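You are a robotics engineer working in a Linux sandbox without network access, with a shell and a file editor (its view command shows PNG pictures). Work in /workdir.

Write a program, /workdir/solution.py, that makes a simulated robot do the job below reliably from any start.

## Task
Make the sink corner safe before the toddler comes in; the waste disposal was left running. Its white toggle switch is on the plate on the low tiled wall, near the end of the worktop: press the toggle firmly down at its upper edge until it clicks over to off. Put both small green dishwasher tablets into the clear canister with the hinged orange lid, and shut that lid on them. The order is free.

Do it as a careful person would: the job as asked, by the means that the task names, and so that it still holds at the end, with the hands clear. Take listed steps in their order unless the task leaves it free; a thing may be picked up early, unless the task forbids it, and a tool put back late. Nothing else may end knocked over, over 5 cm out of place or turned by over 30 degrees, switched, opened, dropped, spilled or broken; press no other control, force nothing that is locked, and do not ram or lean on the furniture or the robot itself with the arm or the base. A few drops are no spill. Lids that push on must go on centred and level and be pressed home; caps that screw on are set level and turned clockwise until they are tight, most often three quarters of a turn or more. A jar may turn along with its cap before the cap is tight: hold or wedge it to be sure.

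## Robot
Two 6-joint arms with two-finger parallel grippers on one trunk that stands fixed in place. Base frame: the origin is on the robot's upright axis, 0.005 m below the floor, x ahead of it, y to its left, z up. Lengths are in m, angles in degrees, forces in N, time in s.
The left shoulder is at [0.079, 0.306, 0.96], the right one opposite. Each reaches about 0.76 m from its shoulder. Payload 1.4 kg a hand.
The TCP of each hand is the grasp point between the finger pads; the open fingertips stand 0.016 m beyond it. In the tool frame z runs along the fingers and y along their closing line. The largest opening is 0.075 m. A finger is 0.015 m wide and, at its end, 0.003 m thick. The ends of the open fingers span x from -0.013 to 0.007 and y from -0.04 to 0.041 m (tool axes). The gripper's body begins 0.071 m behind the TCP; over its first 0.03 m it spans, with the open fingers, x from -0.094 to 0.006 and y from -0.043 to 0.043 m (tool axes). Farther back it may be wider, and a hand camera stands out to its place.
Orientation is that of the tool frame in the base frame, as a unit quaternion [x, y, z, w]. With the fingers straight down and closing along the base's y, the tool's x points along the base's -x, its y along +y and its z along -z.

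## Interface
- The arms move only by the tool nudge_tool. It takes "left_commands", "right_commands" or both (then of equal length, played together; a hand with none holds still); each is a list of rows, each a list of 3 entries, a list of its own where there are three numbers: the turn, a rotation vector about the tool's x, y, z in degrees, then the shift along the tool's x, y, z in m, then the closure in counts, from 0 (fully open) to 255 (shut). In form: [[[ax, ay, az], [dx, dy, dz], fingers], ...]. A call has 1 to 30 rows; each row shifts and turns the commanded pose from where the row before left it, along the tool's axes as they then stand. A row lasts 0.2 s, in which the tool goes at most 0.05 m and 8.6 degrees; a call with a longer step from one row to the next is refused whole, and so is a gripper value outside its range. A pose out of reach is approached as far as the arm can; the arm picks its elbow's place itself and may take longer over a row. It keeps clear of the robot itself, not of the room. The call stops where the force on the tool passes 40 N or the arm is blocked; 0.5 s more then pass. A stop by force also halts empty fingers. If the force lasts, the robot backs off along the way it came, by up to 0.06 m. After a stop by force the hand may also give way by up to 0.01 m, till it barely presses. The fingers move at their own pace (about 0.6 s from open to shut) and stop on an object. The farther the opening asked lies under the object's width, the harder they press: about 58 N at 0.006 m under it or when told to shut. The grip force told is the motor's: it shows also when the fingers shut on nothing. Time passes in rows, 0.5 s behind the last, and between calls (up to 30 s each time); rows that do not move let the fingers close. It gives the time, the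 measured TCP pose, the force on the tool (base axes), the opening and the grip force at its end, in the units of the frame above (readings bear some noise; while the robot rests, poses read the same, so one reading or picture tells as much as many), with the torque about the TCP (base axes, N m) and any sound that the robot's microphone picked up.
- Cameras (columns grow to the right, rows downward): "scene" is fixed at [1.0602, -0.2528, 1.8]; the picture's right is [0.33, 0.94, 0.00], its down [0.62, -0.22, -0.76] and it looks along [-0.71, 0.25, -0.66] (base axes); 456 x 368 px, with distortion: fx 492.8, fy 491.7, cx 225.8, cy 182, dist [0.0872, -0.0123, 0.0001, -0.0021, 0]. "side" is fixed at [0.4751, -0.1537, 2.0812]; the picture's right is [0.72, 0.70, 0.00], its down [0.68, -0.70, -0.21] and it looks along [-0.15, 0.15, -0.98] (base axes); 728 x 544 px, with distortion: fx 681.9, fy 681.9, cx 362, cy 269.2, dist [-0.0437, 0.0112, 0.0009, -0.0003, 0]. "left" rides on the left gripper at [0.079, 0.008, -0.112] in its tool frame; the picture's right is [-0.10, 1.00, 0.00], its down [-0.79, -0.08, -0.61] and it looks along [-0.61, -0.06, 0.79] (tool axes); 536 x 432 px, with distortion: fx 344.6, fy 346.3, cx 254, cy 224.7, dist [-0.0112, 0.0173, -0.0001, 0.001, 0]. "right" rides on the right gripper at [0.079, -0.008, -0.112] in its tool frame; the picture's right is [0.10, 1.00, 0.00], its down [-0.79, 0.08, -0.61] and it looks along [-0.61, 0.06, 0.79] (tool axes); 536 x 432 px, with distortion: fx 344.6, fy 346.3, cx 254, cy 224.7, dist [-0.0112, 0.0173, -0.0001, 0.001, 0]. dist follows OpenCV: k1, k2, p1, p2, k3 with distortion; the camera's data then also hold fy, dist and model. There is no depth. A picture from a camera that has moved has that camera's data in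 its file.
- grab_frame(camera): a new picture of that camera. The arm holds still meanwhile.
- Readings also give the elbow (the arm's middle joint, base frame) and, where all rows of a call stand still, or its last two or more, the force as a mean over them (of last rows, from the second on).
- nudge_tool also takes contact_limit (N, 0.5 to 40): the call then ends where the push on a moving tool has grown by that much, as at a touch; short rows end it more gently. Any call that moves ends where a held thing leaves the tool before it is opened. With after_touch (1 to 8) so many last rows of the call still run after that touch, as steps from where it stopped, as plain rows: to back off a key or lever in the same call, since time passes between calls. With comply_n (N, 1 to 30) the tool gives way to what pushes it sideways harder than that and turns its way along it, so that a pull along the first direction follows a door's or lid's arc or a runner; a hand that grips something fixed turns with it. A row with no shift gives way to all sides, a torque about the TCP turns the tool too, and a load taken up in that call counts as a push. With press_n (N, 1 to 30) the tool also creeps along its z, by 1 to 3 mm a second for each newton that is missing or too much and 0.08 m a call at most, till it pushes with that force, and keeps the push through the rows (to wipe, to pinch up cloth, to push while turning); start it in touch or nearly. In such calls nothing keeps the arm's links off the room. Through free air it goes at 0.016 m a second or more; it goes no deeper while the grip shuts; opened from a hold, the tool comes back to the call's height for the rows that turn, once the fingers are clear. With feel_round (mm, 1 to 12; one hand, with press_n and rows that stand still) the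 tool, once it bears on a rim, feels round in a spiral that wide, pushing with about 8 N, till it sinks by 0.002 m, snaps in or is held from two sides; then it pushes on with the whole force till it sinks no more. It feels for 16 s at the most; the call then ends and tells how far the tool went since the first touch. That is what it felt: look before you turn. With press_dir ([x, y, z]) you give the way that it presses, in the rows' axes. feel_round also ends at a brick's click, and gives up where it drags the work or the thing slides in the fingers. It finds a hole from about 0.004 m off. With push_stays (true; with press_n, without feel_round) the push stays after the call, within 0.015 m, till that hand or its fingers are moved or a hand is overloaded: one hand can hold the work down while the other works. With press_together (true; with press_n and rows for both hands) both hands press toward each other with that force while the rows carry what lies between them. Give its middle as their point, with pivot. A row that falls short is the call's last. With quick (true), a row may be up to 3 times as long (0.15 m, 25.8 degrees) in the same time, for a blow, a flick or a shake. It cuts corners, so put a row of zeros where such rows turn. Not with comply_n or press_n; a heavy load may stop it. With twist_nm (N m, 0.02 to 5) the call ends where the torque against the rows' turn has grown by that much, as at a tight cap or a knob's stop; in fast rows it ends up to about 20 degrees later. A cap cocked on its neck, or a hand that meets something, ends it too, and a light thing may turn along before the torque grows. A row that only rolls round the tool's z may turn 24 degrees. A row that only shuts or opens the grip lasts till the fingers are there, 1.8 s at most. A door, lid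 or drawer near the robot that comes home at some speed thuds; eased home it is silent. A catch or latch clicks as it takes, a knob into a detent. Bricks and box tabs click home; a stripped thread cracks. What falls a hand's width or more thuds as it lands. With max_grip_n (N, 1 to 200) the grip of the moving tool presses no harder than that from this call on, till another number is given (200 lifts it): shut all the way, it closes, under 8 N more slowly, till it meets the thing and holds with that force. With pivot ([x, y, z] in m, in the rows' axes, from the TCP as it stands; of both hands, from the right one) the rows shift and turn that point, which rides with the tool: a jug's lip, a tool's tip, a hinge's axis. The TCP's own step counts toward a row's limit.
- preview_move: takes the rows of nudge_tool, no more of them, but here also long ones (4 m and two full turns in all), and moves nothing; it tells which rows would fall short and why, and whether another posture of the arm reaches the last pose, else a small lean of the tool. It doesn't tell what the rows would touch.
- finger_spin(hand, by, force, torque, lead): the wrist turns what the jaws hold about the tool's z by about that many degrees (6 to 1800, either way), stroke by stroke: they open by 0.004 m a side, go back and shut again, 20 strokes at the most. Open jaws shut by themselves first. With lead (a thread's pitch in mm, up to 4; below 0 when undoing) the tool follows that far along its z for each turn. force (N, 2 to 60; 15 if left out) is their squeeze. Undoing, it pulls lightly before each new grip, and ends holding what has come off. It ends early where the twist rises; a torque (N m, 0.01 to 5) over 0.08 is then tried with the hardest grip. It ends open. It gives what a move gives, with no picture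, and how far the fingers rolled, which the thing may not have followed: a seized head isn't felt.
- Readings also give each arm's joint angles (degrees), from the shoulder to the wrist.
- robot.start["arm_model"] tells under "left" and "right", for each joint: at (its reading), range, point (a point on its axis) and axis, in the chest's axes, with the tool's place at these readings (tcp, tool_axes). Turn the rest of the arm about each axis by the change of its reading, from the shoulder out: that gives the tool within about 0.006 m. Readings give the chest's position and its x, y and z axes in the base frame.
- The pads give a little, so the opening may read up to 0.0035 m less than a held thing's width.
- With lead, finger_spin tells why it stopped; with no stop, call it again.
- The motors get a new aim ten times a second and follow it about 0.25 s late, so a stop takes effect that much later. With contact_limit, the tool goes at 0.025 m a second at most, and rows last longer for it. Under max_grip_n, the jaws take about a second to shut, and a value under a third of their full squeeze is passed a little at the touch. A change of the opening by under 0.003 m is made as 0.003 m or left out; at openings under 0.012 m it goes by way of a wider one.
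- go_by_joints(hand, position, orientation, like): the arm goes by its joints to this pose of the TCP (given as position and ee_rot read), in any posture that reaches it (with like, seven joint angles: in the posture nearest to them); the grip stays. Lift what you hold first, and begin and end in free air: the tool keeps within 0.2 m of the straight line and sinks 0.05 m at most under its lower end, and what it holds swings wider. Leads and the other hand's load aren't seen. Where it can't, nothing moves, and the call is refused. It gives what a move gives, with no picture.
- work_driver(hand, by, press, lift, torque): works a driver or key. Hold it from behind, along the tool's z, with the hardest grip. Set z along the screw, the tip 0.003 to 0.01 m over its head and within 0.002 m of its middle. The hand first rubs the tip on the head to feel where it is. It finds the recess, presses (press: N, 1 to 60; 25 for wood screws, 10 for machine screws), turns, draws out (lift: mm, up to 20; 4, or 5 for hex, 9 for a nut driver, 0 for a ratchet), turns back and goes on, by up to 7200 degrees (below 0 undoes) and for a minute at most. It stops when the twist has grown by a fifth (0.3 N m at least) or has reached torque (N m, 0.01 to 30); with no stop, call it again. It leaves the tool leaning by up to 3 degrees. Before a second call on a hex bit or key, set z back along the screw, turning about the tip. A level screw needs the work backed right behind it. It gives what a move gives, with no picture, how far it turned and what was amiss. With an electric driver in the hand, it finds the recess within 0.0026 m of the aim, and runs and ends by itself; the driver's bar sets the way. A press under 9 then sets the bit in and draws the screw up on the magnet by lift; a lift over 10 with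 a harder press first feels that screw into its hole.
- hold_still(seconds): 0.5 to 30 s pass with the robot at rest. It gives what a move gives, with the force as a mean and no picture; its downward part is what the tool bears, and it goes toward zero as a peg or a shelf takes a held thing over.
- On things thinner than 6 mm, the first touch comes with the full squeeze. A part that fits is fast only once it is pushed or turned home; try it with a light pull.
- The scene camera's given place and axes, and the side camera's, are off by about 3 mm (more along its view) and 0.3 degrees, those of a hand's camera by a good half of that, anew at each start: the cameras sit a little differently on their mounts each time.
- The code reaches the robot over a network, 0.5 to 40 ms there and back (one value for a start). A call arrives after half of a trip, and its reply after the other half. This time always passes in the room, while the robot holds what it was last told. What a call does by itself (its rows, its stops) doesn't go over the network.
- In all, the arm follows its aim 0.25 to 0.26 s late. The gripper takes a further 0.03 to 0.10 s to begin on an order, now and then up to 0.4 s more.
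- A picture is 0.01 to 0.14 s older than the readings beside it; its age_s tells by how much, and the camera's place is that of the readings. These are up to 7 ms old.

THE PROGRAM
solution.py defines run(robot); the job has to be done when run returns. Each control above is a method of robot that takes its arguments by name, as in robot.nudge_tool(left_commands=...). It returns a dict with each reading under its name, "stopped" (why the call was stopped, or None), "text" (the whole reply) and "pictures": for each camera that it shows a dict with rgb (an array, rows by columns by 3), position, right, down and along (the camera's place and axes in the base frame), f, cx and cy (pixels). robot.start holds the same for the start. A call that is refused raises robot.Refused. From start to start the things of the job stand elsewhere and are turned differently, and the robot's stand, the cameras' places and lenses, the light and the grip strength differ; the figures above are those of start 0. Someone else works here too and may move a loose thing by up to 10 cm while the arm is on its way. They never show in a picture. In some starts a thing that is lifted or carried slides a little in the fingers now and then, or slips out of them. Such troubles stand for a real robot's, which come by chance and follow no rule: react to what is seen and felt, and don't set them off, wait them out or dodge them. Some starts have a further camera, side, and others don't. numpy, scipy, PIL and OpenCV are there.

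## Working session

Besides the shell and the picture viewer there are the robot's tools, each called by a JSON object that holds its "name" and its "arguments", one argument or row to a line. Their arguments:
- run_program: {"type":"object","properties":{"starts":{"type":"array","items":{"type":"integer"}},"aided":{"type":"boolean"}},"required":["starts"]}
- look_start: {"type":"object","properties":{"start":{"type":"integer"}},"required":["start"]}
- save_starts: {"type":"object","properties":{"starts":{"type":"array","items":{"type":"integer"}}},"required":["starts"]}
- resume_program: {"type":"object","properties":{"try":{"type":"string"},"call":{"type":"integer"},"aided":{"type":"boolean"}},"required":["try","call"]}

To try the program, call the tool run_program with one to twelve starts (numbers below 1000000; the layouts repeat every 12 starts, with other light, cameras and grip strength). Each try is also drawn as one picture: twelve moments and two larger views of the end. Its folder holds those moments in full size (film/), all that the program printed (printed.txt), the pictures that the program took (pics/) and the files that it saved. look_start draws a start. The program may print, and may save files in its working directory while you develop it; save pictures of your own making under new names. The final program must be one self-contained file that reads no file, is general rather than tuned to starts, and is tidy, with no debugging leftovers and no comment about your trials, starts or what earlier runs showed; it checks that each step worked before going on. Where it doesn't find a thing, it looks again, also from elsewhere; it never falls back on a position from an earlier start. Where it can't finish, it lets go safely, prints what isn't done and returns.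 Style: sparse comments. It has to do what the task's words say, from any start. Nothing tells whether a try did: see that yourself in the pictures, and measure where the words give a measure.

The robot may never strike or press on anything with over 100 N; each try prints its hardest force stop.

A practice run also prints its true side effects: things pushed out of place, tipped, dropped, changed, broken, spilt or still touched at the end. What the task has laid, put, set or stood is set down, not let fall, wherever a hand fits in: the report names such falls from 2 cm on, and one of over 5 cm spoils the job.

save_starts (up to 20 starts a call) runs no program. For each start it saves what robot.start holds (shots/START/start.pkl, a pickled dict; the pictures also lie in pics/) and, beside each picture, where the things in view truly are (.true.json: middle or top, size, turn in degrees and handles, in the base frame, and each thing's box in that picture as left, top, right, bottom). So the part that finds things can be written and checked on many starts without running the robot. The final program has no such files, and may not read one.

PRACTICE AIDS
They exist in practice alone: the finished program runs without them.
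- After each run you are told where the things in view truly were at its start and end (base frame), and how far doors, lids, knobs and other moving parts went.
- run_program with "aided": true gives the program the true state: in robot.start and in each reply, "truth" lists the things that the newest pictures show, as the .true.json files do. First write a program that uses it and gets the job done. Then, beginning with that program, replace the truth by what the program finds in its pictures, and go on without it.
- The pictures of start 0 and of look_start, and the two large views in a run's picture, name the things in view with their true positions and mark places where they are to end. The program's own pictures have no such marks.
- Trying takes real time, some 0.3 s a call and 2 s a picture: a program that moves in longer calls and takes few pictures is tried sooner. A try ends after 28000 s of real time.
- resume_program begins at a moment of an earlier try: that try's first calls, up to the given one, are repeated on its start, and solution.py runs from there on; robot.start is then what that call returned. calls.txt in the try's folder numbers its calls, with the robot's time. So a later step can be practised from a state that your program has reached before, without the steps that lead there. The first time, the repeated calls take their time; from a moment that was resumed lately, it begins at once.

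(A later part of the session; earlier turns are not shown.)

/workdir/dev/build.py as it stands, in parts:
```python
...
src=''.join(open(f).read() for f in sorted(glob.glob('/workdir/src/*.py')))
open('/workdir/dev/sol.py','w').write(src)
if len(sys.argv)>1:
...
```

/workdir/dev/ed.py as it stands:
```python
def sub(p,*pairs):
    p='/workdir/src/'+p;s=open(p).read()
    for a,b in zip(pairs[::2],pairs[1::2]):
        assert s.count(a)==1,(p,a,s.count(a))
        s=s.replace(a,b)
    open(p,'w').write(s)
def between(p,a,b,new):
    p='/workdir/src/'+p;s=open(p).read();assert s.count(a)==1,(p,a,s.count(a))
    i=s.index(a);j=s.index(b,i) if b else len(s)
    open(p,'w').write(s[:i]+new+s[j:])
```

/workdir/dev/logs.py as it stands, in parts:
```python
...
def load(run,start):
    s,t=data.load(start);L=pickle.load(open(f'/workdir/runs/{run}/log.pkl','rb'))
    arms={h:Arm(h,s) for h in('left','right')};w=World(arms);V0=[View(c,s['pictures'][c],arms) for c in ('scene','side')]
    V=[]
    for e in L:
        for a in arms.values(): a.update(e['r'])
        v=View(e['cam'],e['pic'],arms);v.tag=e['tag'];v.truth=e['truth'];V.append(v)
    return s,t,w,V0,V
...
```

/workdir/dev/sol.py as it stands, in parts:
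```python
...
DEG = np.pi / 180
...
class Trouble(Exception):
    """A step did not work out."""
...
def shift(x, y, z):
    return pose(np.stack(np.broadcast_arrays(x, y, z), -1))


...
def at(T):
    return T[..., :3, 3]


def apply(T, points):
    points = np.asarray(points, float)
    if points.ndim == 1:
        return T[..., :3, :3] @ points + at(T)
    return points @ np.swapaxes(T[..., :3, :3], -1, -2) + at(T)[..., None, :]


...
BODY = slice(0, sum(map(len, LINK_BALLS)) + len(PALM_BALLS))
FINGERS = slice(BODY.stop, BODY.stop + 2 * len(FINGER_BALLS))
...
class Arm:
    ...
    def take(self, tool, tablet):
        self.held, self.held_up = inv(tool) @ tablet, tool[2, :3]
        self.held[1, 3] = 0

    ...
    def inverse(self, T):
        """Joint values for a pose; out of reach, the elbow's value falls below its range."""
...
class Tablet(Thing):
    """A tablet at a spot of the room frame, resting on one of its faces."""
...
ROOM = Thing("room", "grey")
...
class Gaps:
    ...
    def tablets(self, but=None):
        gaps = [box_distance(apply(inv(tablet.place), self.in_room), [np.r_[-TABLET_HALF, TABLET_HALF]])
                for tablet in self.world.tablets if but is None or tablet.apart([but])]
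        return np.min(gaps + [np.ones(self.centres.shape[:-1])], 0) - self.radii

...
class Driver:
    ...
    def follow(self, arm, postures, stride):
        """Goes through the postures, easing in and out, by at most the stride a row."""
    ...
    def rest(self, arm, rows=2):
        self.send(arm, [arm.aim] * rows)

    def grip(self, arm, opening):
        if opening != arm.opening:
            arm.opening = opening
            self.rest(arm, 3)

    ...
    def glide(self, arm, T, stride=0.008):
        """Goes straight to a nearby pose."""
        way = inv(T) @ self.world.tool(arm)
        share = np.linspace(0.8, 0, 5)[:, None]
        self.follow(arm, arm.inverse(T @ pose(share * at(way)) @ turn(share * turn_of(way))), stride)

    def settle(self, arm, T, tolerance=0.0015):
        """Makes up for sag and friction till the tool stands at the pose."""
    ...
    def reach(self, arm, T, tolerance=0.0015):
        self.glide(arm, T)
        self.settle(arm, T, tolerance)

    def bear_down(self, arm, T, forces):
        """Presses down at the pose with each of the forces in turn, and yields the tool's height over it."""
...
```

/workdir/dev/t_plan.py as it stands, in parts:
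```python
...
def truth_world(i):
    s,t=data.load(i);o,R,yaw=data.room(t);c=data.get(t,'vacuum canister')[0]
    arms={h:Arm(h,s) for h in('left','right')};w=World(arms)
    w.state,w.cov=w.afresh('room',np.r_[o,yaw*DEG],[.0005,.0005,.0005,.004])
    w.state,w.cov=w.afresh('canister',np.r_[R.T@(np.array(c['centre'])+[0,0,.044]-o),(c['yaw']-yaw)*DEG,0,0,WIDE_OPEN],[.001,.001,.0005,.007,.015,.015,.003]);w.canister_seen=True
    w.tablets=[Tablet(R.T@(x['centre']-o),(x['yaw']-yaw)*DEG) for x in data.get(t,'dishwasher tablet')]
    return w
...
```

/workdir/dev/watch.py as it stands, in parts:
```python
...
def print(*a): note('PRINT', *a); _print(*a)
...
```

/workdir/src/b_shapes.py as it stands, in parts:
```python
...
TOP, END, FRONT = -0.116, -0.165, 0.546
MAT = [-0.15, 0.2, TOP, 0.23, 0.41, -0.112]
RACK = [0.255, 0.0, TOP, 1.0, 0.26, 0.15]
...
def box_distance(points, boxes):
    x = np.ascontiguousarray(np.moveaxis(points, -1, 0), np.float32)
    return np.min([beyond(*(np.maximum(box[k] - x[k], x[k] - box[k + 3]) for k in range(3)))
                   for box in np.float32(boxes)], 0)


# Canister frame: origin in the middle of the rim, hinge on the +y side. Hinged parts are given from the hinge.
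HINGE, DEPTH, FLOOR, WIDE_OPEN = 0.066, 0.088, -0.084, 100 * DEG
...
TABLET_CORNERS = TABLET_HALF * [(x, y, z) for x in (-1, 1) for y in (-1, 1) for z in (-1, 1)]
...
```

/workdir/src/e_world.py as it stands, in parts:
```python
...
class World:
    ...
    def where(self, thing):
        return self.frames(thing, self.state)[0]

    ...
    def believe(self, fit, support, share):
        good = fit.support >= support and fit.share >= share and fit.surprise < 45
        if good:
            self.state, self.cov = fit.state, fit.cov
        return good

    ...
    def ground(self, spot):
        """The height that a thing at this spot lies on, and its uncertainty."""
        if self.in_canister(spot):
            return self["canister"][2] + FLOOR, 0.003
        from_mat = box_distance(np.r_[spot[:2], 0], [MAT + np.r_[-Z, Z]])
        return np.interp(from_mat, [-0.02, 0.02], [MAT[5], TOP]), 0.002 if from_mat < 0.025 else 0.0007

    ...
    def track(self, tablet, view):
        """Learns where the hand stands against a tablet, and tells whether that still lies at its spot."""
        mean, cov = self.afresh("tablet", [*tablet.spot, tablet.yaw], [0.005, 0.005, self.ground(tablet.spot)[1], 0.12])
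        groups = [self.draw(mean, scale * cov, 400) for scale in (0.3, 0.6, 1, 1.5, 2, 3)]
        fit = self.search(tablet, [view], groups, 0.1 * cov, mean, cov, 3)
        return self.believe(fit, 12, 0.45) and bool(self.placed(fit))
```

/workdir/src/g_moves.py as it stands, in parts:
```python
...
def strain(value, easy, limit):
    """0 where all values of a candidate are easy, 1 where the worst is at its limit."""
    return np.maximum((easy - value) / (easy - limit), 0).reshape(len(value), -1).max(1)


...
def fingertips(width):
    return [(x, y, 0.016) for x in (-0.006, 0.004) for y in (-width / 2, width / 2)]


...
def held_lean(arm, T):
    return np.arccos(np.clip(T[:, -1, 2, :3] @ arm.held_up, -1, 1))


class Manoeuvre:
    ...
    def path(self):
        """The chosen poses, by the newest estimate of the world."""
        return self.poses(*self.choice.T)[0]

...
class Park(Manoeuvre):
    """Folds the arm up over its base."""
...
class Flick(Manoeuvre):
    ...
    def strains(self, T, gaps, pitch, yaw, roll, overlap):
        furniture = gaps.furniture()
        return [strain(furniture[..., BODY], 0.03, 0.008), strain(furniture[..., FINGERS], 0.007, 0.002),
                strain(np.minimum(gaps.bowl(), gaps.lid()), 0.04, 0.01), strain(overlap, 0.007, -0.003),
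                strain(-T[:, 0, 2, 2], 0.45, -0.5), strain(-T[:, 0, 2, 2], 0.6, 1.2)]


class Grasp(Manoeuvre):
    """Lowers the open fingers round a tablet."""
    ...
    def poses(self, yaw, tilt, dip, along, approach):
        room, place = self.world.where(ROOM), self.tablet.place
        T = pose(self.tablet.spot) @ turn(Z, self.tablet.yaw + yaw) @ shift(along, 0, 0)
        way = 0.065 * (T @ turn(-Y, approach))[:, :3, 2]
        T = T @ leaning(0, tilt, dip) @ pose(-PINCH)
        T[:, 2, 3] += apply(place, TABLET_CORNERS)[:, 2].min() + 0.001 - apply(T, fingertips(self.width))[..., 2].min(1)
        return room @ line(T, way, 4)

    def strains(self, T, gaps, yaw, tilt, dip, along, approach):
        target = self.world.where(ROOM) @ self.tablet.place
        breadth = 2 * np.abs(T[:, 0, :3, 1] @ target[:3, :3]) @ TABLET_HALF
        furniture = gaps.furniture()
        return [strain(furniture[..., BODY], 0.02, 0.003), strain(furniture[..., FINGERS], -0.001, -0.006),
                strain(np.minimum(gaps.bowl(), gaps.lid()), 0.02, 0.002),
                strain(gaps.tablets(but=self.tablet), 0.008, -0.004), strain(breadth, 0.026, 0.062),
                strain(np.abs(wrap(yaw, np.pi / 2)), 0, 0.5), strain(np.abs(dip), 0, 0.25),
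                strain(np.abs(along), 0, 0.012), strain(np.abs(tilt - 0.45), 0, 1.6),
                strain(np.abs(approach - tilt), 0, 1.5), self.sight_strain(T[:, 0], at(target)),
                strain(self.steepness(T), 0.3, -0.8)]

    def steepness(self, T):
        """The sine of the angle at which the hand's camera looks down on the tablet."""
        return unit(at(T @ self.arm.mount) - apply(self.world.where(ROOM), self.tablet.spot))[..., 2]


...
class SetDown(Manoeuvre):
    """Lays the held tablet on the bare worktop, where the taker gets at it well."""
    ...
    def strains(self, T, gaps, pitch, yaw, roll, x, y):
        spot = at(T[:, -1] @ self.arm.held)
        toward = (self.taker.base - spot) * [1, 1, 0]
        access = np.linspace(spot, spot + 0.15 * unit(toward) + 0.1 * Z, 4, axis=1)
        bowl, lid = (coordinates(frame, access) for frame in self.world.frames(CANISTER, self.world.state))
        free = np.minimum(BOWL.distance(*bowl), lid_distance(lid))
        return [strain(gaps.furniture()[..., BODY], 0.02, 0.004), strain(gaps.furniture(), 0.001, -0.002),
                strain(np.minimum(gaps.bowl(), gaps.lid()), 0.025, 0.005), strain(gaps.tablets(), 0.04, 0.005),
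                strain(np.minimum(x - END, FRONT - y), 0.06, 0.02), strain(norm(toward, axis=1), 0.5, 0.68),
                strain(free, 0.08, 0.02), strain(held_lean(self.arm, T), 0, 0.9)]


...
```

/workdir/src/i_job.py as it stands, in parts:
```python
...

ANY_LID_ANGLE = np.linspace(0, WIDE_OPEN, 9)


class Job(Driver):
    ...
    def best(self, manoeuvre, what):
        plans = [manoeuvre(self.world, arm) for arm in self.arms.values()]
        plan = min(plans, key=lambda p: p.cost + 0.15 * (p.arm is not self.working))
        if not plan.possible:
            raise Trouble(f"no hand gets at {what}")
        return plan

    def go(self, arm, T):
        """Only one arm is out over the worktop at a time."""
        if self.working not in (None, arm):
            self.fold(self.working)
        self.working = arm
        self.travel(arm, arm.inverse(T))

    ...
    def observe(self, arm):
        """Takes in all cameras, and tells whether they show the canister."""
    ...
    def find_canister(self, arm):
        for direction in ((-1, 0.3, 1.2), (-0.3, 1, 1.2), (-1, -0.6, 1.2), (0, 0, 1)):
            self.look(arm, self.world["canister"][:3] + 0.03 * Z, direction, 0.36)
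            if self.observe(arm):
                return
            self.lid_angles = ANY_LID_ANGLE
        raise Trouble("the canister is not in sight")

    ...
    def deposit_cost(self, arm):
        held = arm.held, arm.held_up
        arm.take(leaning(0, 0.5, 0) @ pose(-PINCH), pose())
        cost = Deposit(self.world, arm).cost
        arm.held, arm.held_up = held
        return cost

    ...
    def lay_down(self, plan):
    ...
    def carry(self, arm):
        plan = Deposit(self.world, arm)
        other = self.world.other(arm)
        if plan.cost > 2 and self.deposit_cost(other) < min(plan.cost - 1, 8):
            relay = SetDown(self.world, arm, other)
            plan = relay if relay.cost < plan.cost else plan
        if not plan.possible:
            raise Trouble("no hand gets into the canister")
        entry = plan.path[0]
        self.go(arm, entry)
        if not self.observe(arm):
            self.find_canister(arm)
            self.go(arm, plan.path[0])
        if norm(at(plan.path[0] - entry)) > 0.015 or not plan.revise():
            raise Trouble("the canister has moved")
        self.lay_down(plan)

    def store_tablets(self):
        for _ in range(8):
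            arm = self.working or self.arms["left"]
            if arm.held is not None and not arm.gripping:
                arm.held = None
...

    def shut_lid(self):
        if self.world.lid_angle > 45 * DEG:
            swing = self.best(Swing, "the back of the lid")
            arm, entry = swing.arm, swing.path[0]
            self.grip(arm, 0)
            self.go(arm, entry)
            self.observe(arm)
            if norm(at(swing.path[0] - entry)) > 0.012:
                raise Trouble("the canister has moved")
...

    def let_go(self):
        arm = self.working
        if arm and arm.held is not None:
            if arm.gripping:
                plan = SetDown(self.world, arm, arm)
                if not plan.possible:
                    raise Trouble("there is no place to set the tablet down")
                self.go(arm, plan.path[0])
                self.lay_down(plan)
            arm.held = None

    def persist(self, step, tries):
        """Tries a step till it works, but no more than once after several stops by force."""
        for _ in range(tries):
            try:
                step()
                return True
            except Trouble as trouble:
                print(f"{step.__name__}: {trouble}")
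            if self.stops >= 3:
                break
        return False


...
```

```bash
cd /workdir && cat > /tmp/e1.py <<'E'
import sys; sys.path.insert(0,'/workdir/dev')
from ed import *
sub('b_shapes.py','''# Canister frame:''','''def mat_distance(points):
    return box_distance(points * [1, 1, 0], [MAT + np.r_[-Z, Z]])


# Canister frame:''',
'MAT = [-0.15, 0.2, TOP, 0.23, 0.41, -0.112]','MAT = [-0.16, 0.2, TOP, 0.23, 0.41, -0.112]')
sub('e_world.py','from_mat = box_distance(np.r_[spot[:2], 0], [MAT + np.r_[-Z, Z]])','from_mat = mat_distance(spot)',
'self.believe(fit, 12, 0.45)','self.believe(fit, 12, 0.36)')
sub('g_moves.py','''        T[:, 2, 3] += apply(place, TABLET_CORNERS)[:, 2].min() + 0.001 - apply(T, fingertips(self.width))[..., 2].min(1)
''','''        tips = apply(T, fingertips(self.width))
        cloth = np.interp(mat_distance(tips), [0.012, 0.024], [MAT[5] + 0.001, TOP])
        ground = np.maximum(cloth, apply(place, TABLET_CORNERS)[:, 2].min())
        T[:, 2, 3] += (ground + 0.001 - tips[..., 2]).max(1)
''','''        furniture = gaps.furniture()
        return [strain(furniture[..., BODY], 0.02, 0.003), strain(furniture[..., FINGERS], -0.001, -0.006),
''','''        depth = apply(target, TABLET_CORNERS)[:, 2].max() - apply(T[:, -1], fingertips(0))[..., 2].min(1)
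        furniture = gaps.furniture()
        return [strain(furniture[..., BODY], 0.02, 0.003), strain(furniture[..., FINGERS], -0.001, -0.006),
''','''strain(self.steepness(T), 0.3, -0.8)]''','''strain(self.steepness(T), 0.3, -0.8), strain(depth, 0.013, 0.003)]''',
'''strain(free, 0.08, 0.02), strain(held_lean(self.arm, T), 0, 0.9)]''',
'''strain(free, 0.08, 0.02), strain(held_lean(self.arm, T), 0, 0.9),
                strain(mat_distance(np.c_[x, y, 0 * x]), 0.06, 0.025)]''')
sub('i_job.py','''        if plan.cost > 2 and self.deposit_cost(other) < min(plan.cost - 1, 8):
            relay = SetDown(self.world, arm, other)
            plan = relay if relay.cost < plan.cost else plan
''','''        if plan.cost > 2 and self.deposit_cost(other) + self.misses[other] < min(plan.cost - 1, 8):
            plan = min(plan, SetDown(self.world, arm, other), key=lambda p: p.cost)
''','''        self.lay_down(plan)

    def store''','''        self.lay_down(plan)
        if isinstance(plan, SetDown):
            self.misses[other] += 1
            self.misses[arm] = self.misses[other] + 1

    def store''')
between('i_job.py','    def shut_lid(self):','    def let_go','''    def approach_lid(self, plan):
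        entry = plan.path[0]
        self.grip(plan.arm, 0)
        self.go(plan.arm, entry)
        self.observe(plan.arm)
        if norm(at(plan.path[0] - entry)) > 0.012:
            raise Trouble("the canister has moved")

    def swing_lid(self):
        swing = self.best(Swing, "the back of the lid")
        arm = swing.arm
        self.approach_lid(swing)
        self.settle(arm, swing.path[0], 0.002)
        self.lid_angles = ANY_LID_ANGLE
        self.follow(arm, arm.inverse(swing.path), 0.006)
        self.rest(arm, 5)
        self.observe(arm)

    def press_lid(self):
        press = self.best(Press, "the top of the lid")
        arm = press.arm
        self.approach_lid(press)
        try:
            self.reach(arm, press.path[1], 0.002)
            self.glide(arm, press.path[2])
            for height in self.bear_down(arm, press.path[3], np.arange(2, 28, 2)):
                if "click" in self.heard or height < 0.001:
                    break
        finally:
            self.glide(arm, shift(0, 0, 0.04) @ press.path[3])

    def shut_lid(self):
        for move, above in ((self.swing_lid, 45 * DEG), (self.press_lid, SHUT)):
            if self.world.lid_angle > above:
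                move()
                self.find_canister(self.working)
            if self.world.lid_angle > above:
                raise Trouble("the lid is not down")
        self.lid_shut = True

''')
sub('i_job.py','ANY_LID_ANGLE = np.linspace(0, WIDE_OPEN, 9)','ANY_LID_ANGLE = np.linspace(0, WIDE_OPEN, 9)\nSHUT = 1.5 * DEG',
'except Trouble as trouble:','except (Trouble, np.linalg.LinAlgError) as trouble:')
E
python3 /tmp/e1.py; export OMP_NUM_THREADS=1 OPENBLAS_NUM_THREADS=1; python3 dev/build.py shim.py watch.py; cd dev; cat > t_relay.py <<'E'
from t_plan import *
for i in (5,17,23,29,7,11):
    w=truth_world(i);A=list(w.arms.values())
    for a in A: a.home=a.inverse(Park(w,a).path[0]);a.read=a.home
    for a,o in (A,A[::-1]):
      for t in list(w.tablets):
        g=Grasp(w,a,t)
        if not g.possible: continue
        a.take(g.path[-1],w.where(ROOM)@t.place);old=list(w.tablets);w.tablets.remove(t)
        s=SetDown(w,a,o);P=inv(w.where(ROOM))@s.path[-1]@a.held;a.held=None
        n=Tablet(at(P),np.arctan2(P[1,0],P[0,0]));w.tablets.append(n)
        print(i,a.name,t.spot,'grasp %.1f set %.1f'%(g.cost,s.cost),n.spot*1e3,'take %.1f'%Grasp(w,o,n).cost,flush=True);w.tablets=old
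E
python3 t_relay.py
```

```text
5 left [ 0.16  0.49 -0.11] grasp 0.2 set 0.1 [-106.54  468.8  -106.5 ] take 0.1
5 left [ 0.08  0.46 -0.11] grasp 0.0 set 0.1 [-106.54  468.79 -106.5 ] take 0.1
5 right [ 0.08  0.46 -0.11] grasp 2.4 set 0.0 [ -57.78  480.58 -106.5 ] take 0.0
17 left [ 0.16  0.49 -0.11] grasp 0.2 set 0.1 [-106.53  468.8  -106.5 ] take 0.0
17 left [ 0.08  0.46 -0.11] grasp 0.0 set 0.1 [-106.54  468.78 -106.5 ] take 0.1
17 right [ 0.08  0.46 -0.11] grasp 2.3 set 0.0 [ -91.5   481.54 -106.49] take 0.0
23 left [ 0.18  0.52 -0.11] grasp 2.5 set 0.1 [-115.76  124.1  -105.94] take 0.0
23 left [-0.05  0.44 -0.11] grasp 0.0 set 0.3 [-110.87  141.9   -99.63] take 0.0
29 left [ 0.16  0.49 -0.11] grasp 0.1 set 0.1 [-106.54  468.79 -106.5 ] take 0.2
29 left [ 0.08  0.46 -0.11] grasp 0.0 set 0.1 [-106.54  468.79 -106.5 ] take 0.1
29 right [ 0.08  0.46 -0.11] grasp 2.3 set 0.0 [ -95.11  480.1  -106.49] take 0.0
7 left [ 0.04  0.51 -0.11] grasp 0.4 set 0.0 [ -68.03  476.4  -106.5 ] take 0.0
7 right [ 0.23  0.52 -0.11] grasp 3.1 set 0.5 [-113.02  494.02 -106.5 ] take 0.0
7 right [ 0.04  0.51 -0.11] grasp 0.1 set 0.5 [-113.    494.   -106.49] take 0.1
11 left [ 0.18  0.52 -0.11] grasp 0.0 set 0.1 [-108.42  488.78 -106.46] take 0.3
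11 left [-0.05  0.44 -0.11] grasp 0.0 set 0.1 [-107.87  469.78 -106.5 ] take 0.1
11 right [-0.05  0.44 -0.11] grasp 1.0 set 0.0 [ -69.01  474.61 -106.5 ] take 0.0
```

{"name": "run_program", "arguments": {
  "starts": [27,29,30,31,33,34],
  "aided": true
}}

```text
start 27: the program ran to its end; ended at 303 s after 157 calls; force stops 0; side effects: none; picture: runs/013_start27/film.png
truly, at the start (base frame, m): disposal switch middle [0.551, -0.315, 1.035], turned to 40.0 degrees (shut 0.0, open 40.0); dishwasher tablet middle [0.671, 0.185, 0.923], turned 34.0 degrees; vacuum canister middle [0.51, 0.02, 0.965], turned -29.0 degrees; dishwasher tablet middle [0.46, 0.196, 0.923], turned -150.0 degrees; vacuum canister lid middle [0.553, 0.1, 1.073], turned to 100.0 degrees (shut 0.0, open 100.0); vacuum canister pump middle [0.587, 0.163, 1.045], slid to -0.0 (shut 0.0, open 0.03); vacuum indicator peg middle [0.528, 0.131, 1.1], slid to -0.0 (shut 0.0, open 0.01); vacuum canister release button middle [0.59, 0.094, 1.101], slid to -0.0 (shut 0.0, open 0.004); drying mat middle [0.599, -0.018, 0.919], its own corners [[0.782, -0.128, 0.92], [0.78, 0.072, 0.92], [0.453, 0.09, 0.919], [0.406, -0.089, 0.919]], 92% lying open
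truly, at the end (base frame, m): disposal switch middle [0.551, -0.315, 1.027], turned to -0.0 degrees (shut 0.0, open 40.0); vacuum canister middle [0.507, 0.02, 0.965], turned -30.0 degrees; vacuum canister lid middle [0.506, 0.018, 1.019], turned to -0.0 degrees (shut 0.0, open 100.0); vacuum indicator peg middle [0.46, 0.009, 1.029], slid to -0.0 (shut 0.0, open 0.01); vacuum canister pump middle [0.512, 0.029, 1.095], slid to -0.0 (shut 0.0, open 0.03); shelf riser middle [0.473, -0.482, 1.231], turned 89.0 degrees; vacuum canister release button middle [0.522, -0.026, 1.027], slid to -0.0 (shut 0.0, open 0.004); pill bottle middle [0.462, -0.439, 1.366], turned 104.0 degrees; medicine basket middle [0.473, -0.482, 1.393], turned 89.0 degrees; pill bottle middle [0.507, -0.44, 1.373], turned 110.0 degrees; pill bottle middle [0.457, -0.486, 1.383], turned 89.0 degrees; travel tumbler middle [0.613, -0.504, 1.226], turned 89.0 degrees; pill bottle cap middle [0.462, -0.439, 1.403], turned 104.0 degrees; pill bottle middle [0.501, -0.487, 1.368], turned 114.0 degrees; pill bottle middle [0.457, -0.533, 1.373], turned 86.0 degrees; drying mat middle [0.598, -0.018, 0.919], its own corners [[0.782, -0.128, 0.92], [0.78, 0.072, 0.92], [0.453, 0.092, 0.919], [0.405, -0.09, 0.919]], 93% lying open
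truly, parts that move: disposal switch turns from 0 (shut) to 40 (open) degrees: 40 at the start, -0 to 40 on the way, -0 at the end; vacuum canister lid turns from 0 (shut) to 100 (open) degrees: 100 at the start, -0 to 100 on the way, -0 at the end; vacuum canister pump slides from 0 (shut) to 30 (open) mm: -0 at the start, -0 to -0 on the way, -0 at the end; vacuum indicator peg slides from 0 (shut) to 10 (open) mm: -0 at the start, -0 to -0 on the way, -0 at the end; vacuum canister release button slides from 0 (shut) to 4 (open) mm: -0 at the start, -0 to -0 on the way, -0 at the end
   heard 38 click
   heard 143 thud

start 29: the program ran to its end; ended at 454 s after 256 calls; force stops 0; side effects: none; picture: runs/013_start29/film.png
truly, at the start (base frame, m): disposal switch middle [0.551, -0.308, 1.034], turned to 40.0 degrees (shut 0.0, open 40.0); dishwasher tablet middle [0.654, 0.191, 0.923], turned 33.0 degrees; vacuum canister middle [0.549, -0.096, 0.963], turned 82.0 degrees; dishwasher tablet middle [0.571, 0.15, 0.923], turned 12.0 degrees; vacuum canister lid middle [0.462, -0.088, 1.072], turned to 100.0 degrees (shut 0.0, open 100.0); dishwasher start button middle [0.415, 0.204, 0.791], slid to -0.0 (shut 0.0, open 0.002); vacuum canister pump middle [0.391, -0.077, 1.047], slid to -0.0 (shut 0.0, open 0.03); vacuum indicator peg middle [0.442, -0.123, 1.098], slid to -0.0 (shut 0.0, open 0.01); dishwasher program dial middle [0.69, 0.246, 0.797], turned to 0.0 degrees (shut 0.0, open 240.0); vacuum canister release button middle [0.455, -0.052, 1.102], slid to -0.0 (shut 0.0, open 0.004); drying mat middle [0.558, -0.008, 0.918], its own corners [[0.75, -0.099, 0.92], [0.741, 0.094, 0.92], [0.364, 0.074, 0.918], [0.402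, -0.124, 0.918]], 97% lying open; pacifier middle [0.7, -0.027, 0.938], turned 91.0 degrees; bottle nipple middle [0.744, -0.197, 0.943], turned 97.0 degrees
truly, at the end (base frame, m): disposal switch middle [0.551, -0.308, 1.026], turned to -0.0 degrees (shut 0.0, open 40.0); dishwasher tablet middle [0.573, -0.093, 0.949], turned 72.0 degrees; vacuum canister middle [0.549, -0.096, 0.962], turned 82.0 degrees; dishwasher tablet middle [0.571, -0.098, 0.934], turned -28.0 degrees; vacuum canister lid middle [0.551, -0.099, 1.017], turned to -0.0 degrees (shut 0.0, open 100.0); vacuum canister pump middle [0.539, -0.101, 1.092], slid to -0.0 (shut 0.0, open 0.03); shelf riser middle [0.497, -0.484, 1.23], turned 97.0 degrees; vacuum indicator peg middle [0.576, -0.14, 1.024], slid to -0.0 (shut 0.0, open 0.01); medicine basket middle [0.497, -0.484, 1.392], turned 97.0 degrees; vacuum canister release button middle [0.586, -0.068, 1.026], slid to -0.0 (shut 0.0, open 0.004); travel tumbler middle [0.638, -0.487, 1.225], turned 97.0 degrees; drying mat middle [0.558, -0.008, 0.918], its own corners [[0.75, -0.099, 0.92], [0.741, 0.094, 0.92], [0.364, 0.074, 0.918], [0.402, -0.124, 0.918]], 96% lying open
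truly, parts that move: disposal switch turns from 0 (shut) to 40 (open) degrees: 40 at the start, -0 to 40 on the way, -0 at the end; vacuum canister lid turns from 0 (shut) to 100 (open) degrees: 100 at the start, -0 to 100 on the way, -0 at the end; dishwasher start button slides from 0 (shut) to 2 (open) mm: -0 at the start, -0 to -0 on the way, -0 at the end; vacuum canister pump slides from 0 (shut) to 30 (open) mm: -0 at the start, -0 to -0 on the way, -0 at the end; vacuum indicator peg slides from 0 (shut) to 10 (open) mm: -0 at the start, -0 to -0 on the way, -0 at the end; dishwasher program dial turns from 0 (shut) to 240 (open) degrees: 0 at the start, 0 to 0 on the way, 0 at the end; vacuum canister release button slides from 0 (shut) to 4 (open) mm: -0 at the start, -0 to -0 on the way, -0 at the end
   heard 40 click
   heard 241 thud

start 30: the program ran to its end; ended at 308 s after 178 calls; force stops 0; side effects: none; picture: runs/013_start30/film.png
truly, at the start (base frame, m): disposal switch middle [0.482, -0.315, 1.04], turned to 40.0 degrees (shut 0.0, open 40.0); dishwasher tablet middle [0.694, 0.191, 0.928], turned 144.0 degrees; vacuum canister middle [0.525, -0.06, 0.97], turned 101.0 degrees; dishwasher tablet middle [0.527, 0.143, 0.928], turned 23.0 degrees; vacuum canister lid middle [0.438, -0.075, 1.08], turned to 100.0 degrees (shut 0.0, open 100.0); vacuum canister pump middle [0.368, -0.09, 1.054], slid to -0.0 (shut 0.0, open 0.03); dishwasher start button middle [0.439, 0.213, 0.797], slid to -0.0 (shut 0.0, open 0.002); vacuum indicator peg middle [0.431, -0.113, 1.108], slid to -0.0 (shut 0.0, open 0.01); dishwasher program dial middle [0.717, 0.206, 0.803], turned to 0.0 degrees (shut 0.0, open 240.0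); drying mat middle [0.543, -0.026, 0.924], its own corners [[0.708, -0.15, 0.925], [0.738, 0.049, 0.925], [0.364, 0.081, 0.924], [0.371, -0.12, 0.924]], 96% lying open; dishwasher power button middle [0.774, 0.193, 0.797], slid to -0.0 (shut 0.0, open 0.002); bottle nipple middle [0.691, -0.24, 0.948], turned 87.0 degrees; pacifier middle [0.683, -0.07, 0.945], turned 88.0 degrees; shelf riser middle [0.397, -0.478, 1.236], turned 87.0 degrees; travel tumbler middle [0.536, -0.506, 1.231], turned 87.0 degrees; pill bottle middle [0.388, -0.436, 1.371], turned 102.0 degrees
truly, at the end (base frame, m): disposal switch middle [0.482, -0.315, 1.032], turned to -0.0 degrees (shut 0.0, open 40.0); dishwasher tablet middle [0.529, -0.05, 0.939], turned 105.0 degrees; vacuum canister middle [0.525, -0.059, 0.97], turned 102.0 degrees; vacuum canister lid middle [0.528, -0.057, 1.025], turned to -0.0 degrees (shut 0.0, open 100.0); pill bottle middle [0.388, -0.436, 1.371], turned 102.0 degrees; shelf riser middle [0.397, -0.478, 1.236], turned 87.0 degrees; pill bottle middle [0.433, -0.438, 1.378], turned 108.0 degrees; medicine basket middle [0.397, -0.478, 1.398], turned 87.0 degrees; pill bottle middle [0.381, -0.482, 1.388], turned 86.0 degrees; pill bottle middle [0.425, -0.484, 1.373], turned 112.0 degrees; vacuum canister pump middle [0.517, -0.059, 1.1], slid to -0.0 (shut 0.0, open 0.03); vacuum canister release button middle [0.55, -0.016, 1.031], slid to -0.0 (shut 0.0, open 0.004); pill bottle middle [0.428, -0.532, 1.383], turned 92.0 degrees; drying mat middle [0.543, -0.025, 0.924], its own corners [[0.707, -0.15, 0.925], [0.739, 0.049, 0.925], [0.364, 0.081, 0.924], [0.371, -0.12, 0.924]], 96% lying open; travel tumbler middle [0.536, -0.506, 1.231], turned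 87.0 degrees; vacuum indicator peg middle [0.565, -0.086, 1.034], slid to -0.0 (shut 0.0, open 0.01)
truly, parts that move: disposal switch turns from 0 (shut) to 40 (open) degrees: 40 at the start, -0 to 40 on the way, -0 at the end; vacuum canister lid turns from 0 (shut) to 100 (open) degrees: 100 at the start, -0 to 100 on the way, -0 at the end; vacuum canister pump slides from 0 (shut) to 30 (open) mm: -0 at the start, -0 to -0 on the way, -0 at the end; dishwasher start button slides from 0 (shut) to 2 (open) mm: -0 at the start, -0 to -0 on the way, -0 at the end; vacuum indicator peg slides from 0 (shut) to 10 (open) mm: -0 at the start, -0 to -0 on the way, -0 at the end; dishwasher program dial turns from 0 (shut) to 240 (open) degrees: 0 at the start, 0 to 0 on the way, 0 at the end; dishwasher power button slides from 0 (shut) to 2 (open) mm: -0 at the start, -0 to -0 on the way, -0 at the end; vacuum canister release button slides from 0 (shut) to 4 (open) mm: -0 at the start, -0 to -0 on the way, -0 at the end
   heard 32 click
   heard 163 thud

start 31: the program ran to its end; ended at 304 s after 179 calls; force stops 0; side effects: none; picture: runs/013_start31/film.png
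truly, at the start (base frame, m): disposal switch middle [0.495, -0.325, 1.034], turned to 40.0 degrees (shut 0.0, open 40.0); dishwasher tablet middle [0.699, 0.192, 0.922], turned 121.0 degrees; vacuum canister middle [0.45, -0.012, 0.963], turned -154.0 degrees; dishwasher tablet middle [0.507, 0.179, 0.922], turned -119.0 degrees; vacuum canister lid middle [0.489, -0.091, 1.073], turned to 100.0 degrees (shut 0.0, open 100.0); dishwasher start button middle [0.395, 0.195, 0.79], slid to -0.0 (shut 0.0, open 0.002); shelf riser middle [0.429, -0.497, 1.229], turned 93.0 degrees; medicine basket middle [0.429, -0.497, 1.391], turned 93.0 degrees; pill bottle middle [0.415, -0.455, 1.364], turned 108.0 degrees; travel tumbler middle [0.57, -0.509, 1.224], turned 93.0 degrees; cocoa tin middle [-0.106, -0.641, 1.024], turned -149.0 degrees; pill bottle middle [0.413, -0.502, 1.382], turned 93.0 degrees; pill bottle middle [0.458, -0.5, 1.367], turned 118.0 degrees; pill bottle middle [0.461, -0.453, 1.372], turned 114.0 degrees; drying mat middle [0.52, -0.026, 0.918], its own corners [[0.713, -0.119, 0.919], [0.694, 0.079, 0.919], [0.346, 0.069, 0.917], [0.347, -0.131, 0.917]], 95% lying open; drink flask middle [0.528, -0.667, 1.247], turned 93.0 degrees
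truly, at the end (base frame, m): disposal switch middle [0.495, -0.325, 1.025], turned to -0.0 degrees (shut 0.0, open 40.0); dishwasher tablet middle [0.466, -0.028, 0.932], turned 125.0 degrees; vacuum canister middle [0.45, -0.011, 0.963], turned -154.0 degrees; dishwasher tablet middle [0.444, 0.015, 0.932], turned -134.0 degrees; vacuum canister lid middle [0.449, -0.008, 1.018], turned to -0.0 degrees (shut 0.0, open 100.0); vacuum canister pump middle [0.454, -0.019, 1.093], slid to -0.0 (shut 0.0, open 0.03); vacuum indicator peg middle [0.468, 0.034, 1.027], slid to -0.0 (shut 0.0, open 0.01); vacuum canister release button middle [0.403, 0.003, 1.024], slid to -0.0 (shut 0.0, open 0.004); pill bottle middle [0.415, -0.455, 1.364], turned 108.0 degrees; pill bottle middle [0.461, -0.453, 1.372], turned 114.0 degrees; shelf riser middle [0.429, -0.497, 1.229], turned 93.0 degrees; pill bottle cap middle [0.415, -0.455, 1.402], turned 108.0 degrees; medicine basket middle [0.429, -0.497, 1.391], turned 93.0 degrees; pill bottle cap middle [0.461, -0.453, 1.417], turned 114.0 degrees; pill bottle middle [0.413, -0.502, 1.382], turned 93.0 degrees; pill bottle middle [0.458, -0.5, 1.367], turned 118.0 degrees
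truly, parts that move: disposal switch turns from 0 (shut) to 40 (open) degrees: 40 at the start, -0 to 40 on the way, -0 at the end; vacuum canister lid turns from 0 (shut) to 100 (open) degrees: 100 at the start, -0 to 100 on the way, -0 at the end; dishwasher start button slides from 0 (shut) to 2 (open) mm: -0 at the start, -0 to -0 on the way, -0 at the end; vacuum canister pump slides from 0 (shut) to 30 (open) mm: -0 at the start, -0 to -0 on the way, -0 at the end; dishwasher program dial turns from 0 (shut) to 240 (open) degrees: 0 at the start, 0 to 0 on the way, 0 at the end; dishwasher power button slides from 0 (shut) to 2 (open) mm: -0 at the start, -0 to -0 on the way, -0 at the end; vacuum canister release button slides from 0 (shut) to 4 (open) mm: -0 at the start, -0 to -0 on the way, -0 at the end; vacuum indicator peg slides from 0 (shut) to 10 (open) mm: -0 at the start, -0 to -0 on the way, -0 at the end
   heard 41 click
   heard 165 thud

start 33: the program ran to its end; ended at 313 s after 163 calls; force stops 0; side effects: none; picture: runs/013_start33/film.png
truly, at the start (base frame, m): disposal switch middle [0.759, -0.064, 1.033], turned to 40.0 degrees (shut 0.0, open 40.0); dishwasher tablet middle [0.57, 0.47, 0.921], turned 90.0 degrees; vacuum canister middle [0.572, 0.038, 0.962], turned -6.0 degrees; dishwasher tablet middle [0.372, 0.24, 0.921], turned -119.0 degrees; vacuum canister lid middle [0.583, 0.123, 1.072], turned to 100.0 degrees (shut 0.0, open 100.0); dishwasher start button middle [0.347, 0.268, 0.79], slid to -0.0 (shut 0.0, open 0.002); drying mat middle [0.584, 0.18, 0.917], its own corners [[0.795, 0.224, 0.918], [0.667, 0.377, 0.918], [0.379, 0.132, 0.917], [0.513, -0.019, 0.916]], 100% lying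 open; vacuum canister pump middle [0.59, 0.195, 1.048], slid to -0.0 (shut 0.0, open 0.03); vacuum indicator peg middle [0.55, 0.141, 1.101], slid to -0.0 (shut 0.0, open 0.01); tea box middle [0.459, -0.72, 0.869], turned -136.0 degrees; cocoa tin middle [0.505, -0.694, 1.024], turned -109.0 degrees; pacifier middle [0.719, 0.255, 0.938], turned 141.0 degrees
truly, at the end (base frame, m): disposal switch middle [0.759, -0.064, 1.025], turned to -0.0 degrees (shut 0.0, open 40.0); dishwasher tablet middle [0.575, 0.015, 0.945], turned 75.0 degrees; vacuum canister middle [0.561, 0.039, 0.962], turned -8.0 degrees; dishwasher tablet middle [0.576, 0.009, 0.93], turned 170.0 degrees; vacuum canister lid middle [0.562, 0.034, 1.016], turned to -0.0 degrees (shut 0.0, open 100.0); drying mat middle [0.584, 0.18, 0.917], its own corners [[0.795, 0.224, 0.918], [0.667, 0.377, 0.918], [0.379, 0.132, 0.917], [0.513, -0.019, 0.915]], 100% lying open; vacuum canister pump middle [0.566, 0.044, 1.092], slid to -0.0 (shut 0.0, open 0.03); vacuum indicator peg middle [0.522, 0.009, 1.026], slid to -0.0 (shut 0.0, open 0.01); vacuum canister release button middle [0.594, -0.001, 1.021], slid to -0.0 (shut 0.0, open 0.004); pacifier middle [0.719, 0.255, 0.938], turned 141.0 degrees; cocoa tin middle [0.505, -0.694, 1.024], turned -109.0 degrees
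truly, parts that move: disposal switch turns from 0 (shut) to 40 (open) degrees: 40 at the start, -0 to 40 on the way, -0 at the end; vacuum canister lid turns from 0 (shut) to 100 (open) degrees: 100 at the start, -0 to 100 on the way, -0 at the end; dishwasher start button slides from 0 (shut) to 2 (open) mm: -0 at the start, -0 to -0 on the way, -0 at the end; vacuum canister pump slides from 0 (shut) to 30 (open) mm: -0 at the start, -0 to -0 on the way, -0 at the end; vacuum indicator peg slides from 0 (shut) to 10 (open) mm: -0 at the start, -0 to -0 on the way, -0 at the end; vacuum canister release button slides from 0 (shut) to 4 (open) mm: -0 at the start, -0 to -0 on the way, -0 at the end; dishwasher program dial turns from 0 (shut) to 240 (open) degrees: 0 at the start, 0 to 0 on the way, 0 at the end; dishwasher power button slides from 0 (shut) to 2 (open) mm: -0 at the start, -0 to -0 on the way, -0 at the end
   heard 38 click
   heard 149 thud

start 34: the program ran to its end; ended at 297 s after 166 calls; force stops 0; side effects: none; picture: runs/013_start34/film.png
truly, at the start (base frame, m): disposal switch middle [0.553, -0.251, 1.028], turned to 40.0 degrees (shut 0.0, open 40.0); dishwasher tablet middle [0.666, 0.255, 0.916], turned 126.0 degrees; vacuum canister middle [0.499, -0.036, 0.957], turned -122.0 degrees; dishwasher tablet middle [0.562, 0.265, 0.916], turned -40.0 degrees; vacuum canister lid middle [0.575, -0.086, 1.064], turned to 100.0 degrees (shut 0.0, open 100.0); dishwasher start button middle [0.436, 0.265, 0.785], slid to -0.0 (shut 0.0, open 0.002); cocoa tin middle [-0.038, -0.587, 1.019], turned -148.0 degrees; shelf riser middle [0.492, -0.425, 1.224], turned 95.0 degrees; tea box middle [-0.09, -0.579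, 0.864], turned -174.0 degrees; drying mat middle [0.57, 0.048, 0.912], its own corners [[0.763, -0.048, 0.913], [0.755, 0.152, 0.913], [0.377, 0.133, 0.912], [0.402, -0.068, 0.912]], 100% lying open; medicine basket middle [0.492, -0.425, 1.386], turned 95.0 degrees; pill bottle middle [0.477, -0.384, 1.359], turned 110.0 degrees; pill bottle middle [0.483, -0.524, 1.359], turned 119.0 degrees; pill bottle middle [0.482, -0.477, 1.366], turned 92.0 degrees; pill bottle middle [0.477, -0.431, 1.376], turned 95.0 degrees; drink flask middle [0.597, -0.592, 1.242], turned 95.0 degrees
truly, at the end (base frame, m): disposal switch middle [0.553, -0.251, 1.02], turned to -0.0 degrees (shut 0.0, open 40.0); dishwasher tablet middle [0.497, -0.044, 0.941], turned 147.0 degrees; vacuum canister middle [0.499, -0.035, 0.957], turned -121.0 degrees; dishwasher tablet middle [0.501, -0.044, 0.926], turned -27.0 degrees; vacuum canister lid middle [0.496, -0.035, 1.012], turned to -0.0 degrees (shut 0.0, open 100.0); vacuum canister release button middle [0.452, -0.05, 1.018], slid to -0.0 (shut 0.0, open 0.004); vacuum indicator peg middle [0.49, 0.011, 1.022], slid to -0.0 (shut 0.0, open 0.01); vacuum canister pump middle [0.507, -0.043, 1.087], slid to -0.0 (shut 0.0, open 0.03); shelf riser middle [0.492, -0.425, 1.224], turned 95.0 degrees; drying mat middle [0.57, 0.048, 0.912], its own corners [[0.763, -0.048, 0.913], [0.755, 0.152, 0.913], [0.377, 0.133, 0.912], [0.402, -0.068, 0.912]], 100% lying open; pill bottle middle [0.477, -0.384, 1.359], turned 110.0 degrees; medicine basket middle [0.492, -0.425, 1.386], turned 95.0 degrees; pill bottle middle [0.477, -0.431, 1.376], turned 95.0 degrees; pill bottle middle [0.522, -0.38, 1.366], turned 116.0 degrees; travel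 tumbler middle [0.634, -0.433, 1.219], turned 95.0 degrees; pill bottle cap middle [0.477, -0.384, 1.396], turned 110.0 degrees
truly, parts that move: disposal switch turns from 0 (shut) to 40 (open) degrees: 40 at the start, -0 to 40 on the way, -0 at the end; vacuum canister lid turns from 0 (shut) to 100 (open) degrees: 100 at the start, -0 to 100 on the way, -0 at the end; dishwasher start button slides from 0 (shut) to 2 (open) mm: -0 at the start, -0 to -0 on the way, -0 at the end; vacuum canister pump slides from 0 (shut) to 30 (open) mm: -0 at the start, -0 to -0 on the way, -0 at the end; dishwasher program dial turns from 0 (shut) to 240 (open) degrees: 0 at the start, 0 to 0 on the way, 0 at the end; dishwasher power button slides from 0 (shut) to 2 (open) mm: -0 at the start, -0 to -0 on the way, -0 at the end; vacuum canister release button slides from 0 (shut) to 4 (open) mm: -0 at the start, -0 to -0 on the way, -0 at the end; vacuum indicator peg slides from 0 (shut) to 10 (open) mm: -0 at the start, -0 to -0 on the way, -0 at the end
   heard 37 click
   heard 152 thud
```

```bash
cd /workdir && cat > dev/chk.py <<'E'
import pickle,sys,glob,numpy as np
for run in sorted(sum([glob.glob(f'/workdir/runs/{a}*') for a in sys.argv[1:]],[])):
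    L=pickle.load(open(f'{run}/log.pkl','rb'));last={};lk={};out=[];tabs=[];can=None
    for k,(n,kw,d) in enumerate(L):
        for o in d.get('truth',[]):
            if o['name'] in('vacuum canister','pacifier','bottle nipple'):
                c=np.r_[np.array(o['centre'])*1e3,o['yaw']];nm=o['name']
                if nm in last and np.abs(c-last[nm]).max()>2.5: out.append(f"{lk[nm]}-{k} {nm[-8:]} {(c-last[nm]).round().astype(int).tolist()}");last[nm]=c
                last.setdefault(nm,c);lk[nm]=k
    print(run.split('/')[-1],'; '.join(out))
E
python3 dev/chk.py 013; grep -v "tablet?" runs/013_start33/notes.txt | sed -n 20,200p | cut -c1-200 | grep -v "see room"
```

```text
013_start27 129-130 canister [-3, 1, 0, -1]
013_start29 
013_start30 
013_start31 
013_start33 134-135 canister [-12, 2, 0, -2]
013_start34 
 42   108 toggle 0.10
 45   108   see canister ok sup 111 sh 0.53 sur 0 [62. 48.  1.] at [-68, 211, -21] yaw 311 lid 100.0 err [0, -4, -3] truelid 100.0
 45   108 observed True loose [[-74, 497, -109], [227, 531, -109]] stored []
 45   108 plan Deposit left 0.6 [2.486, -0.019, -0.402, 0.006, -0.023, 0.014, -0.493, 0.264] [0.2 0.6 0.2 0.  0.  0.2 0.4 0.2 0.  0.2]
 45   108 plan Deposit right 1.2 [2.398, 0.105, 0.588, 0.003, 0.02, 0.018, -0.485, -0.328] [0.3 0.8 0.2 0.  0.  0.3 0.5 0.3 0.  0.2]
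 45   108 plan Grasp left 0.0 [0.0, 0.45, 0.0, -0.0, 0.45] [0. 0. 0. 0. 0. 0. 0. 0. 0. 0. 0. 0. 0. 0.]
 45   108 plan Grasp right 0.2 [0.037, 1.026, 0.012, -0.0, 1.026] [0.  0.  0.  0.  0.  0.  0.1 0.  0.  0.4 0.  0.  0.3 0. ]
 45   108 plan Grasp left 0.1 [-1.571, 0.451, -0.0, 0.0, 0.451] [0.  0.  0.  0.  0.  0.3 0.  0.  0.  0.  0.  0.  0.  0. ]
 45   108 plan Grasp right 99.0
 50   128   grip left 56 56.3 
 50   128   settled [0, -1, 0] trim 0.0
 53   128   see canister ok sup 111 sh 0.53 sur 0 [62. 49.  0.] at [-68, 211, -21] yaw 311 lid 100.0 err [0, -4, -2] truelid 100.0
 53   128   see tablet ok sup 34 sh 0.59 sur 1 [34.] at [-72, 501, -109] in tool [-5, 7, 80]
 54   132   settled [0, 0, -2] trim 0.0
 55   132   see tablet ok sup 31 sh 0.54 sur 0 [31.] at [-70, 503, -109] in tool [-4, 1, 33]
 61   139   settled [1, 0, 3] trim [ 0.3  1.   1.2 -0.5  0.4 -0.2]
 62   139   see tablet ok sup 26 sh 0.53 sur 0 [26.] at [-69, 503, -109] in tool [1, 2, 15]
 68   145   settled [2, -1, 3] trim [ 0.6  2.3  2.5 -0.7  0.2  0.1]
 69   145   see tablet ok sup 25 sh 0.53 sur 0 [25.] at [-69, 503, -109] in tool [1, 2, 14]
 70   148   grip left 0 25.4 true tablet in tool [4, -3, 7]
 72   152 plan Deposit left 0.5 [2.468, -0.033, -0.358, 0.008, -0.022, 0.013, -0.501, 0.248] [0.1 0.5 0.2 0.  0.  0.3 0.3 0.1 0.  0.2]
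 78   164   see canister ok sup 122 sh 0.50 sur 1 [62. 45. 15.] at [-69, 212, -21] yaw 311 lid 100.0 err [-1, -3, -2] truelid 100.0
 78   164 observed True loose [[227, 531, -109]] stored []
 78   164   grip left 0 25.3 true tablet in tool [2, -2, 10]
 83   169   settled [0, 0, 0] trim [-0.1 -1.5  1.9 -1.5 -0.2 -0.1]
 86   174   settled [1, -1, 0] trim [ 0.1  0.3  0.1 -0.5 -0.2  0.2]
 87   177   settled [-1, 1, 2] trim [ 0.1  0.3  0.1 -0.5 -0.2  0.2]
 88   180   grip left 38 38.2 true tablet in tool [9, 4, 19]
 90   186   grip left 60 60.3 
 93   186   see canister ok sup 112 sh 0.50 sur 1 [63. 41.  8.] at [-69, 211, -21] yaw 311 lid 99.9 err [-1, -3, -1] truelid 100.0
 93   186 observed True loose [[226, 530, -109]] stored [[-80, 193, -98]]
 93   186 plan Deposit left 0.9 [2.48, -0.073, -0.313, 0.009, -0.017, 0.02, -0.553, 0.255] [0.1 0.4 0.3 0.  0.3 0.2 0.5 0.4 0.  0.2]
 93   186 plan Deposit right 1.7 [2.375, -0.206, -0.743, 0.028, 0.002, 0.025, -0.476, -0.368] [0.3 0.7 0.  0.  0.5 0.4 0.7 0.6 0.  0.2]
 93   186 plan Grasp left 0.1 [-1.571, 0.451, -0.0, -0.0, 0.451] [0.  0.  0.  0.  0.  0.3 0.  0.  0.  0.  0.  0.  0.  0. ]
 93   186 plan Grasp right 99.0
 97   204   grip left 56 56.3 
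 98   205   settled [0, -1, 1] trim [ 0.3  0.   0.1  0.2 -0.  -0. ]
101   205   see canister ok sup 114 sh 0.54 sur 0 [63. 50.  0.] at [-69, 211, -21] yaw 311 lid 100.0 err [-2, -3, 0] truelid 100.0
101   205   see tablet ok sup 30 sh 0.58 sur 1 [30.] at [230, 527, -108] in tool [-4, 5, 78]
104   210   settled [0, 1, 0] trim [-0.1  0.4  0.6 -0.5  0.   0.2]
105   210   see tablet ok sup 24 sh 0.54 sur 0 [24.] at [229, 525, -108] in tool [-2, -3, 33]
111   216   settled [-1, 1, 2] trim [-0.4  1.2  1.2 -1.7 -0.1 -0.2]
112   216   see tablet ok sup 23 sh 0.51 sur 0 [23.] at [230, 525, -108] in tool [-1, -1, 14]
113   219   grip left 0 35.4 true tablet in tool [2, 1, 9]
115   222 plan Deposit left 0.9 [2.474, -0.003, -0.375, 0.007, -0.02, 0.011, -0.57, 0.108] [0.1 0.6 0.5 0.  0.3 0.3 0.3 0.1 0.  0.2]
121   235   see canister ok sup 123 sh 0.51 sur 1 [62. 49. 11.] at [-69, 211, -21] yaw 311 lid 99.9 err [-2, -3, 0] truelid 100.0
121   235 observed True loose [] stored [[-81, 193, -97]]
121   235   grip left 0 35.4 true tablet in tool [2, -2, 12]
123   238   settled [1, 1, -1] trim [-0.4  0.1  0.4 -0.4  0.1 -0.5]
127   244   settled [0, 0, -1] trim [ 0.4  0.3 -0.1 -0.   0.2  0.4]
133   251   settled [5, -4, 9] trim [-0.2  2.6  1.4  2.5 -0.8  0.5]
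134   253   grip left 48 48.2 true tablet in tool [-16, -3, 10]
136   259   grip left 60 60.3 
139   259   see canister ok sup 113 sh 0.51 sur 1 [62. 46.  4.] at [-76, 222, -21] yaw 309 lid 100.0 err [-2, -3, -1] truelid 100.0
139   259 observed True loose [] stored [[-88, 203, -98], [-86, 198, -98]]
139   259 plan Swing left 0.0 [1.955, 0.161, -0.478, 2.168, -0.077, -0.356, -0.001, 0.137, 0.593] [0.  0.  0.  0.  0.  0.  0.  0.  0.  0.1]
139   259 plan Swing right 0.1 [1.104, 0.711, -1.285, 1.205, 0.812, -1.297, -0.047, 0.072, 0.588] [0.  0.  0.  0.3 0.  0.  0.  0.  0.  0. ]
140   268   grip left 0 0.0 
145   275   see canister ok sup 98 sh 0.44 sur 1 [47. 36. 15.] at [-76, 221, -21] yaw 309 lid 100.0 err [-2, -2, -1] truelid 100.0
145   275 observed True loose [] stored [[-88, 203, -98], [-86, 197, -98]]
147   279   settled [0, 0, 0] trim [ 0.  -0.6  0.1 -0.2  0.4  0.3]
149   289 PRINT    heard 149 thud
153   290   see canister ok sup 100 sh 0.44 sur 3 [61. 26. 14.] at [-75, 220, -21] yaw 309 lid -1.6 err [-2, -2, -1] truelid -0.0
153   290 observed True loose [] stored [[-87, 202, -97], [-85, 196, -97]]
156   303   grip left 75 75.0 
159   303   see canister ok sup 192 sh 0.51 sur 4 [62. 68. 63.] at [-74, 221, -20] yaw 309 lid -2.0 err [-2, -1, 0] truelid -0.0
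159   303 observed True loose [] stored [[-87, 203, -97], [-85, 197, -97]]
```

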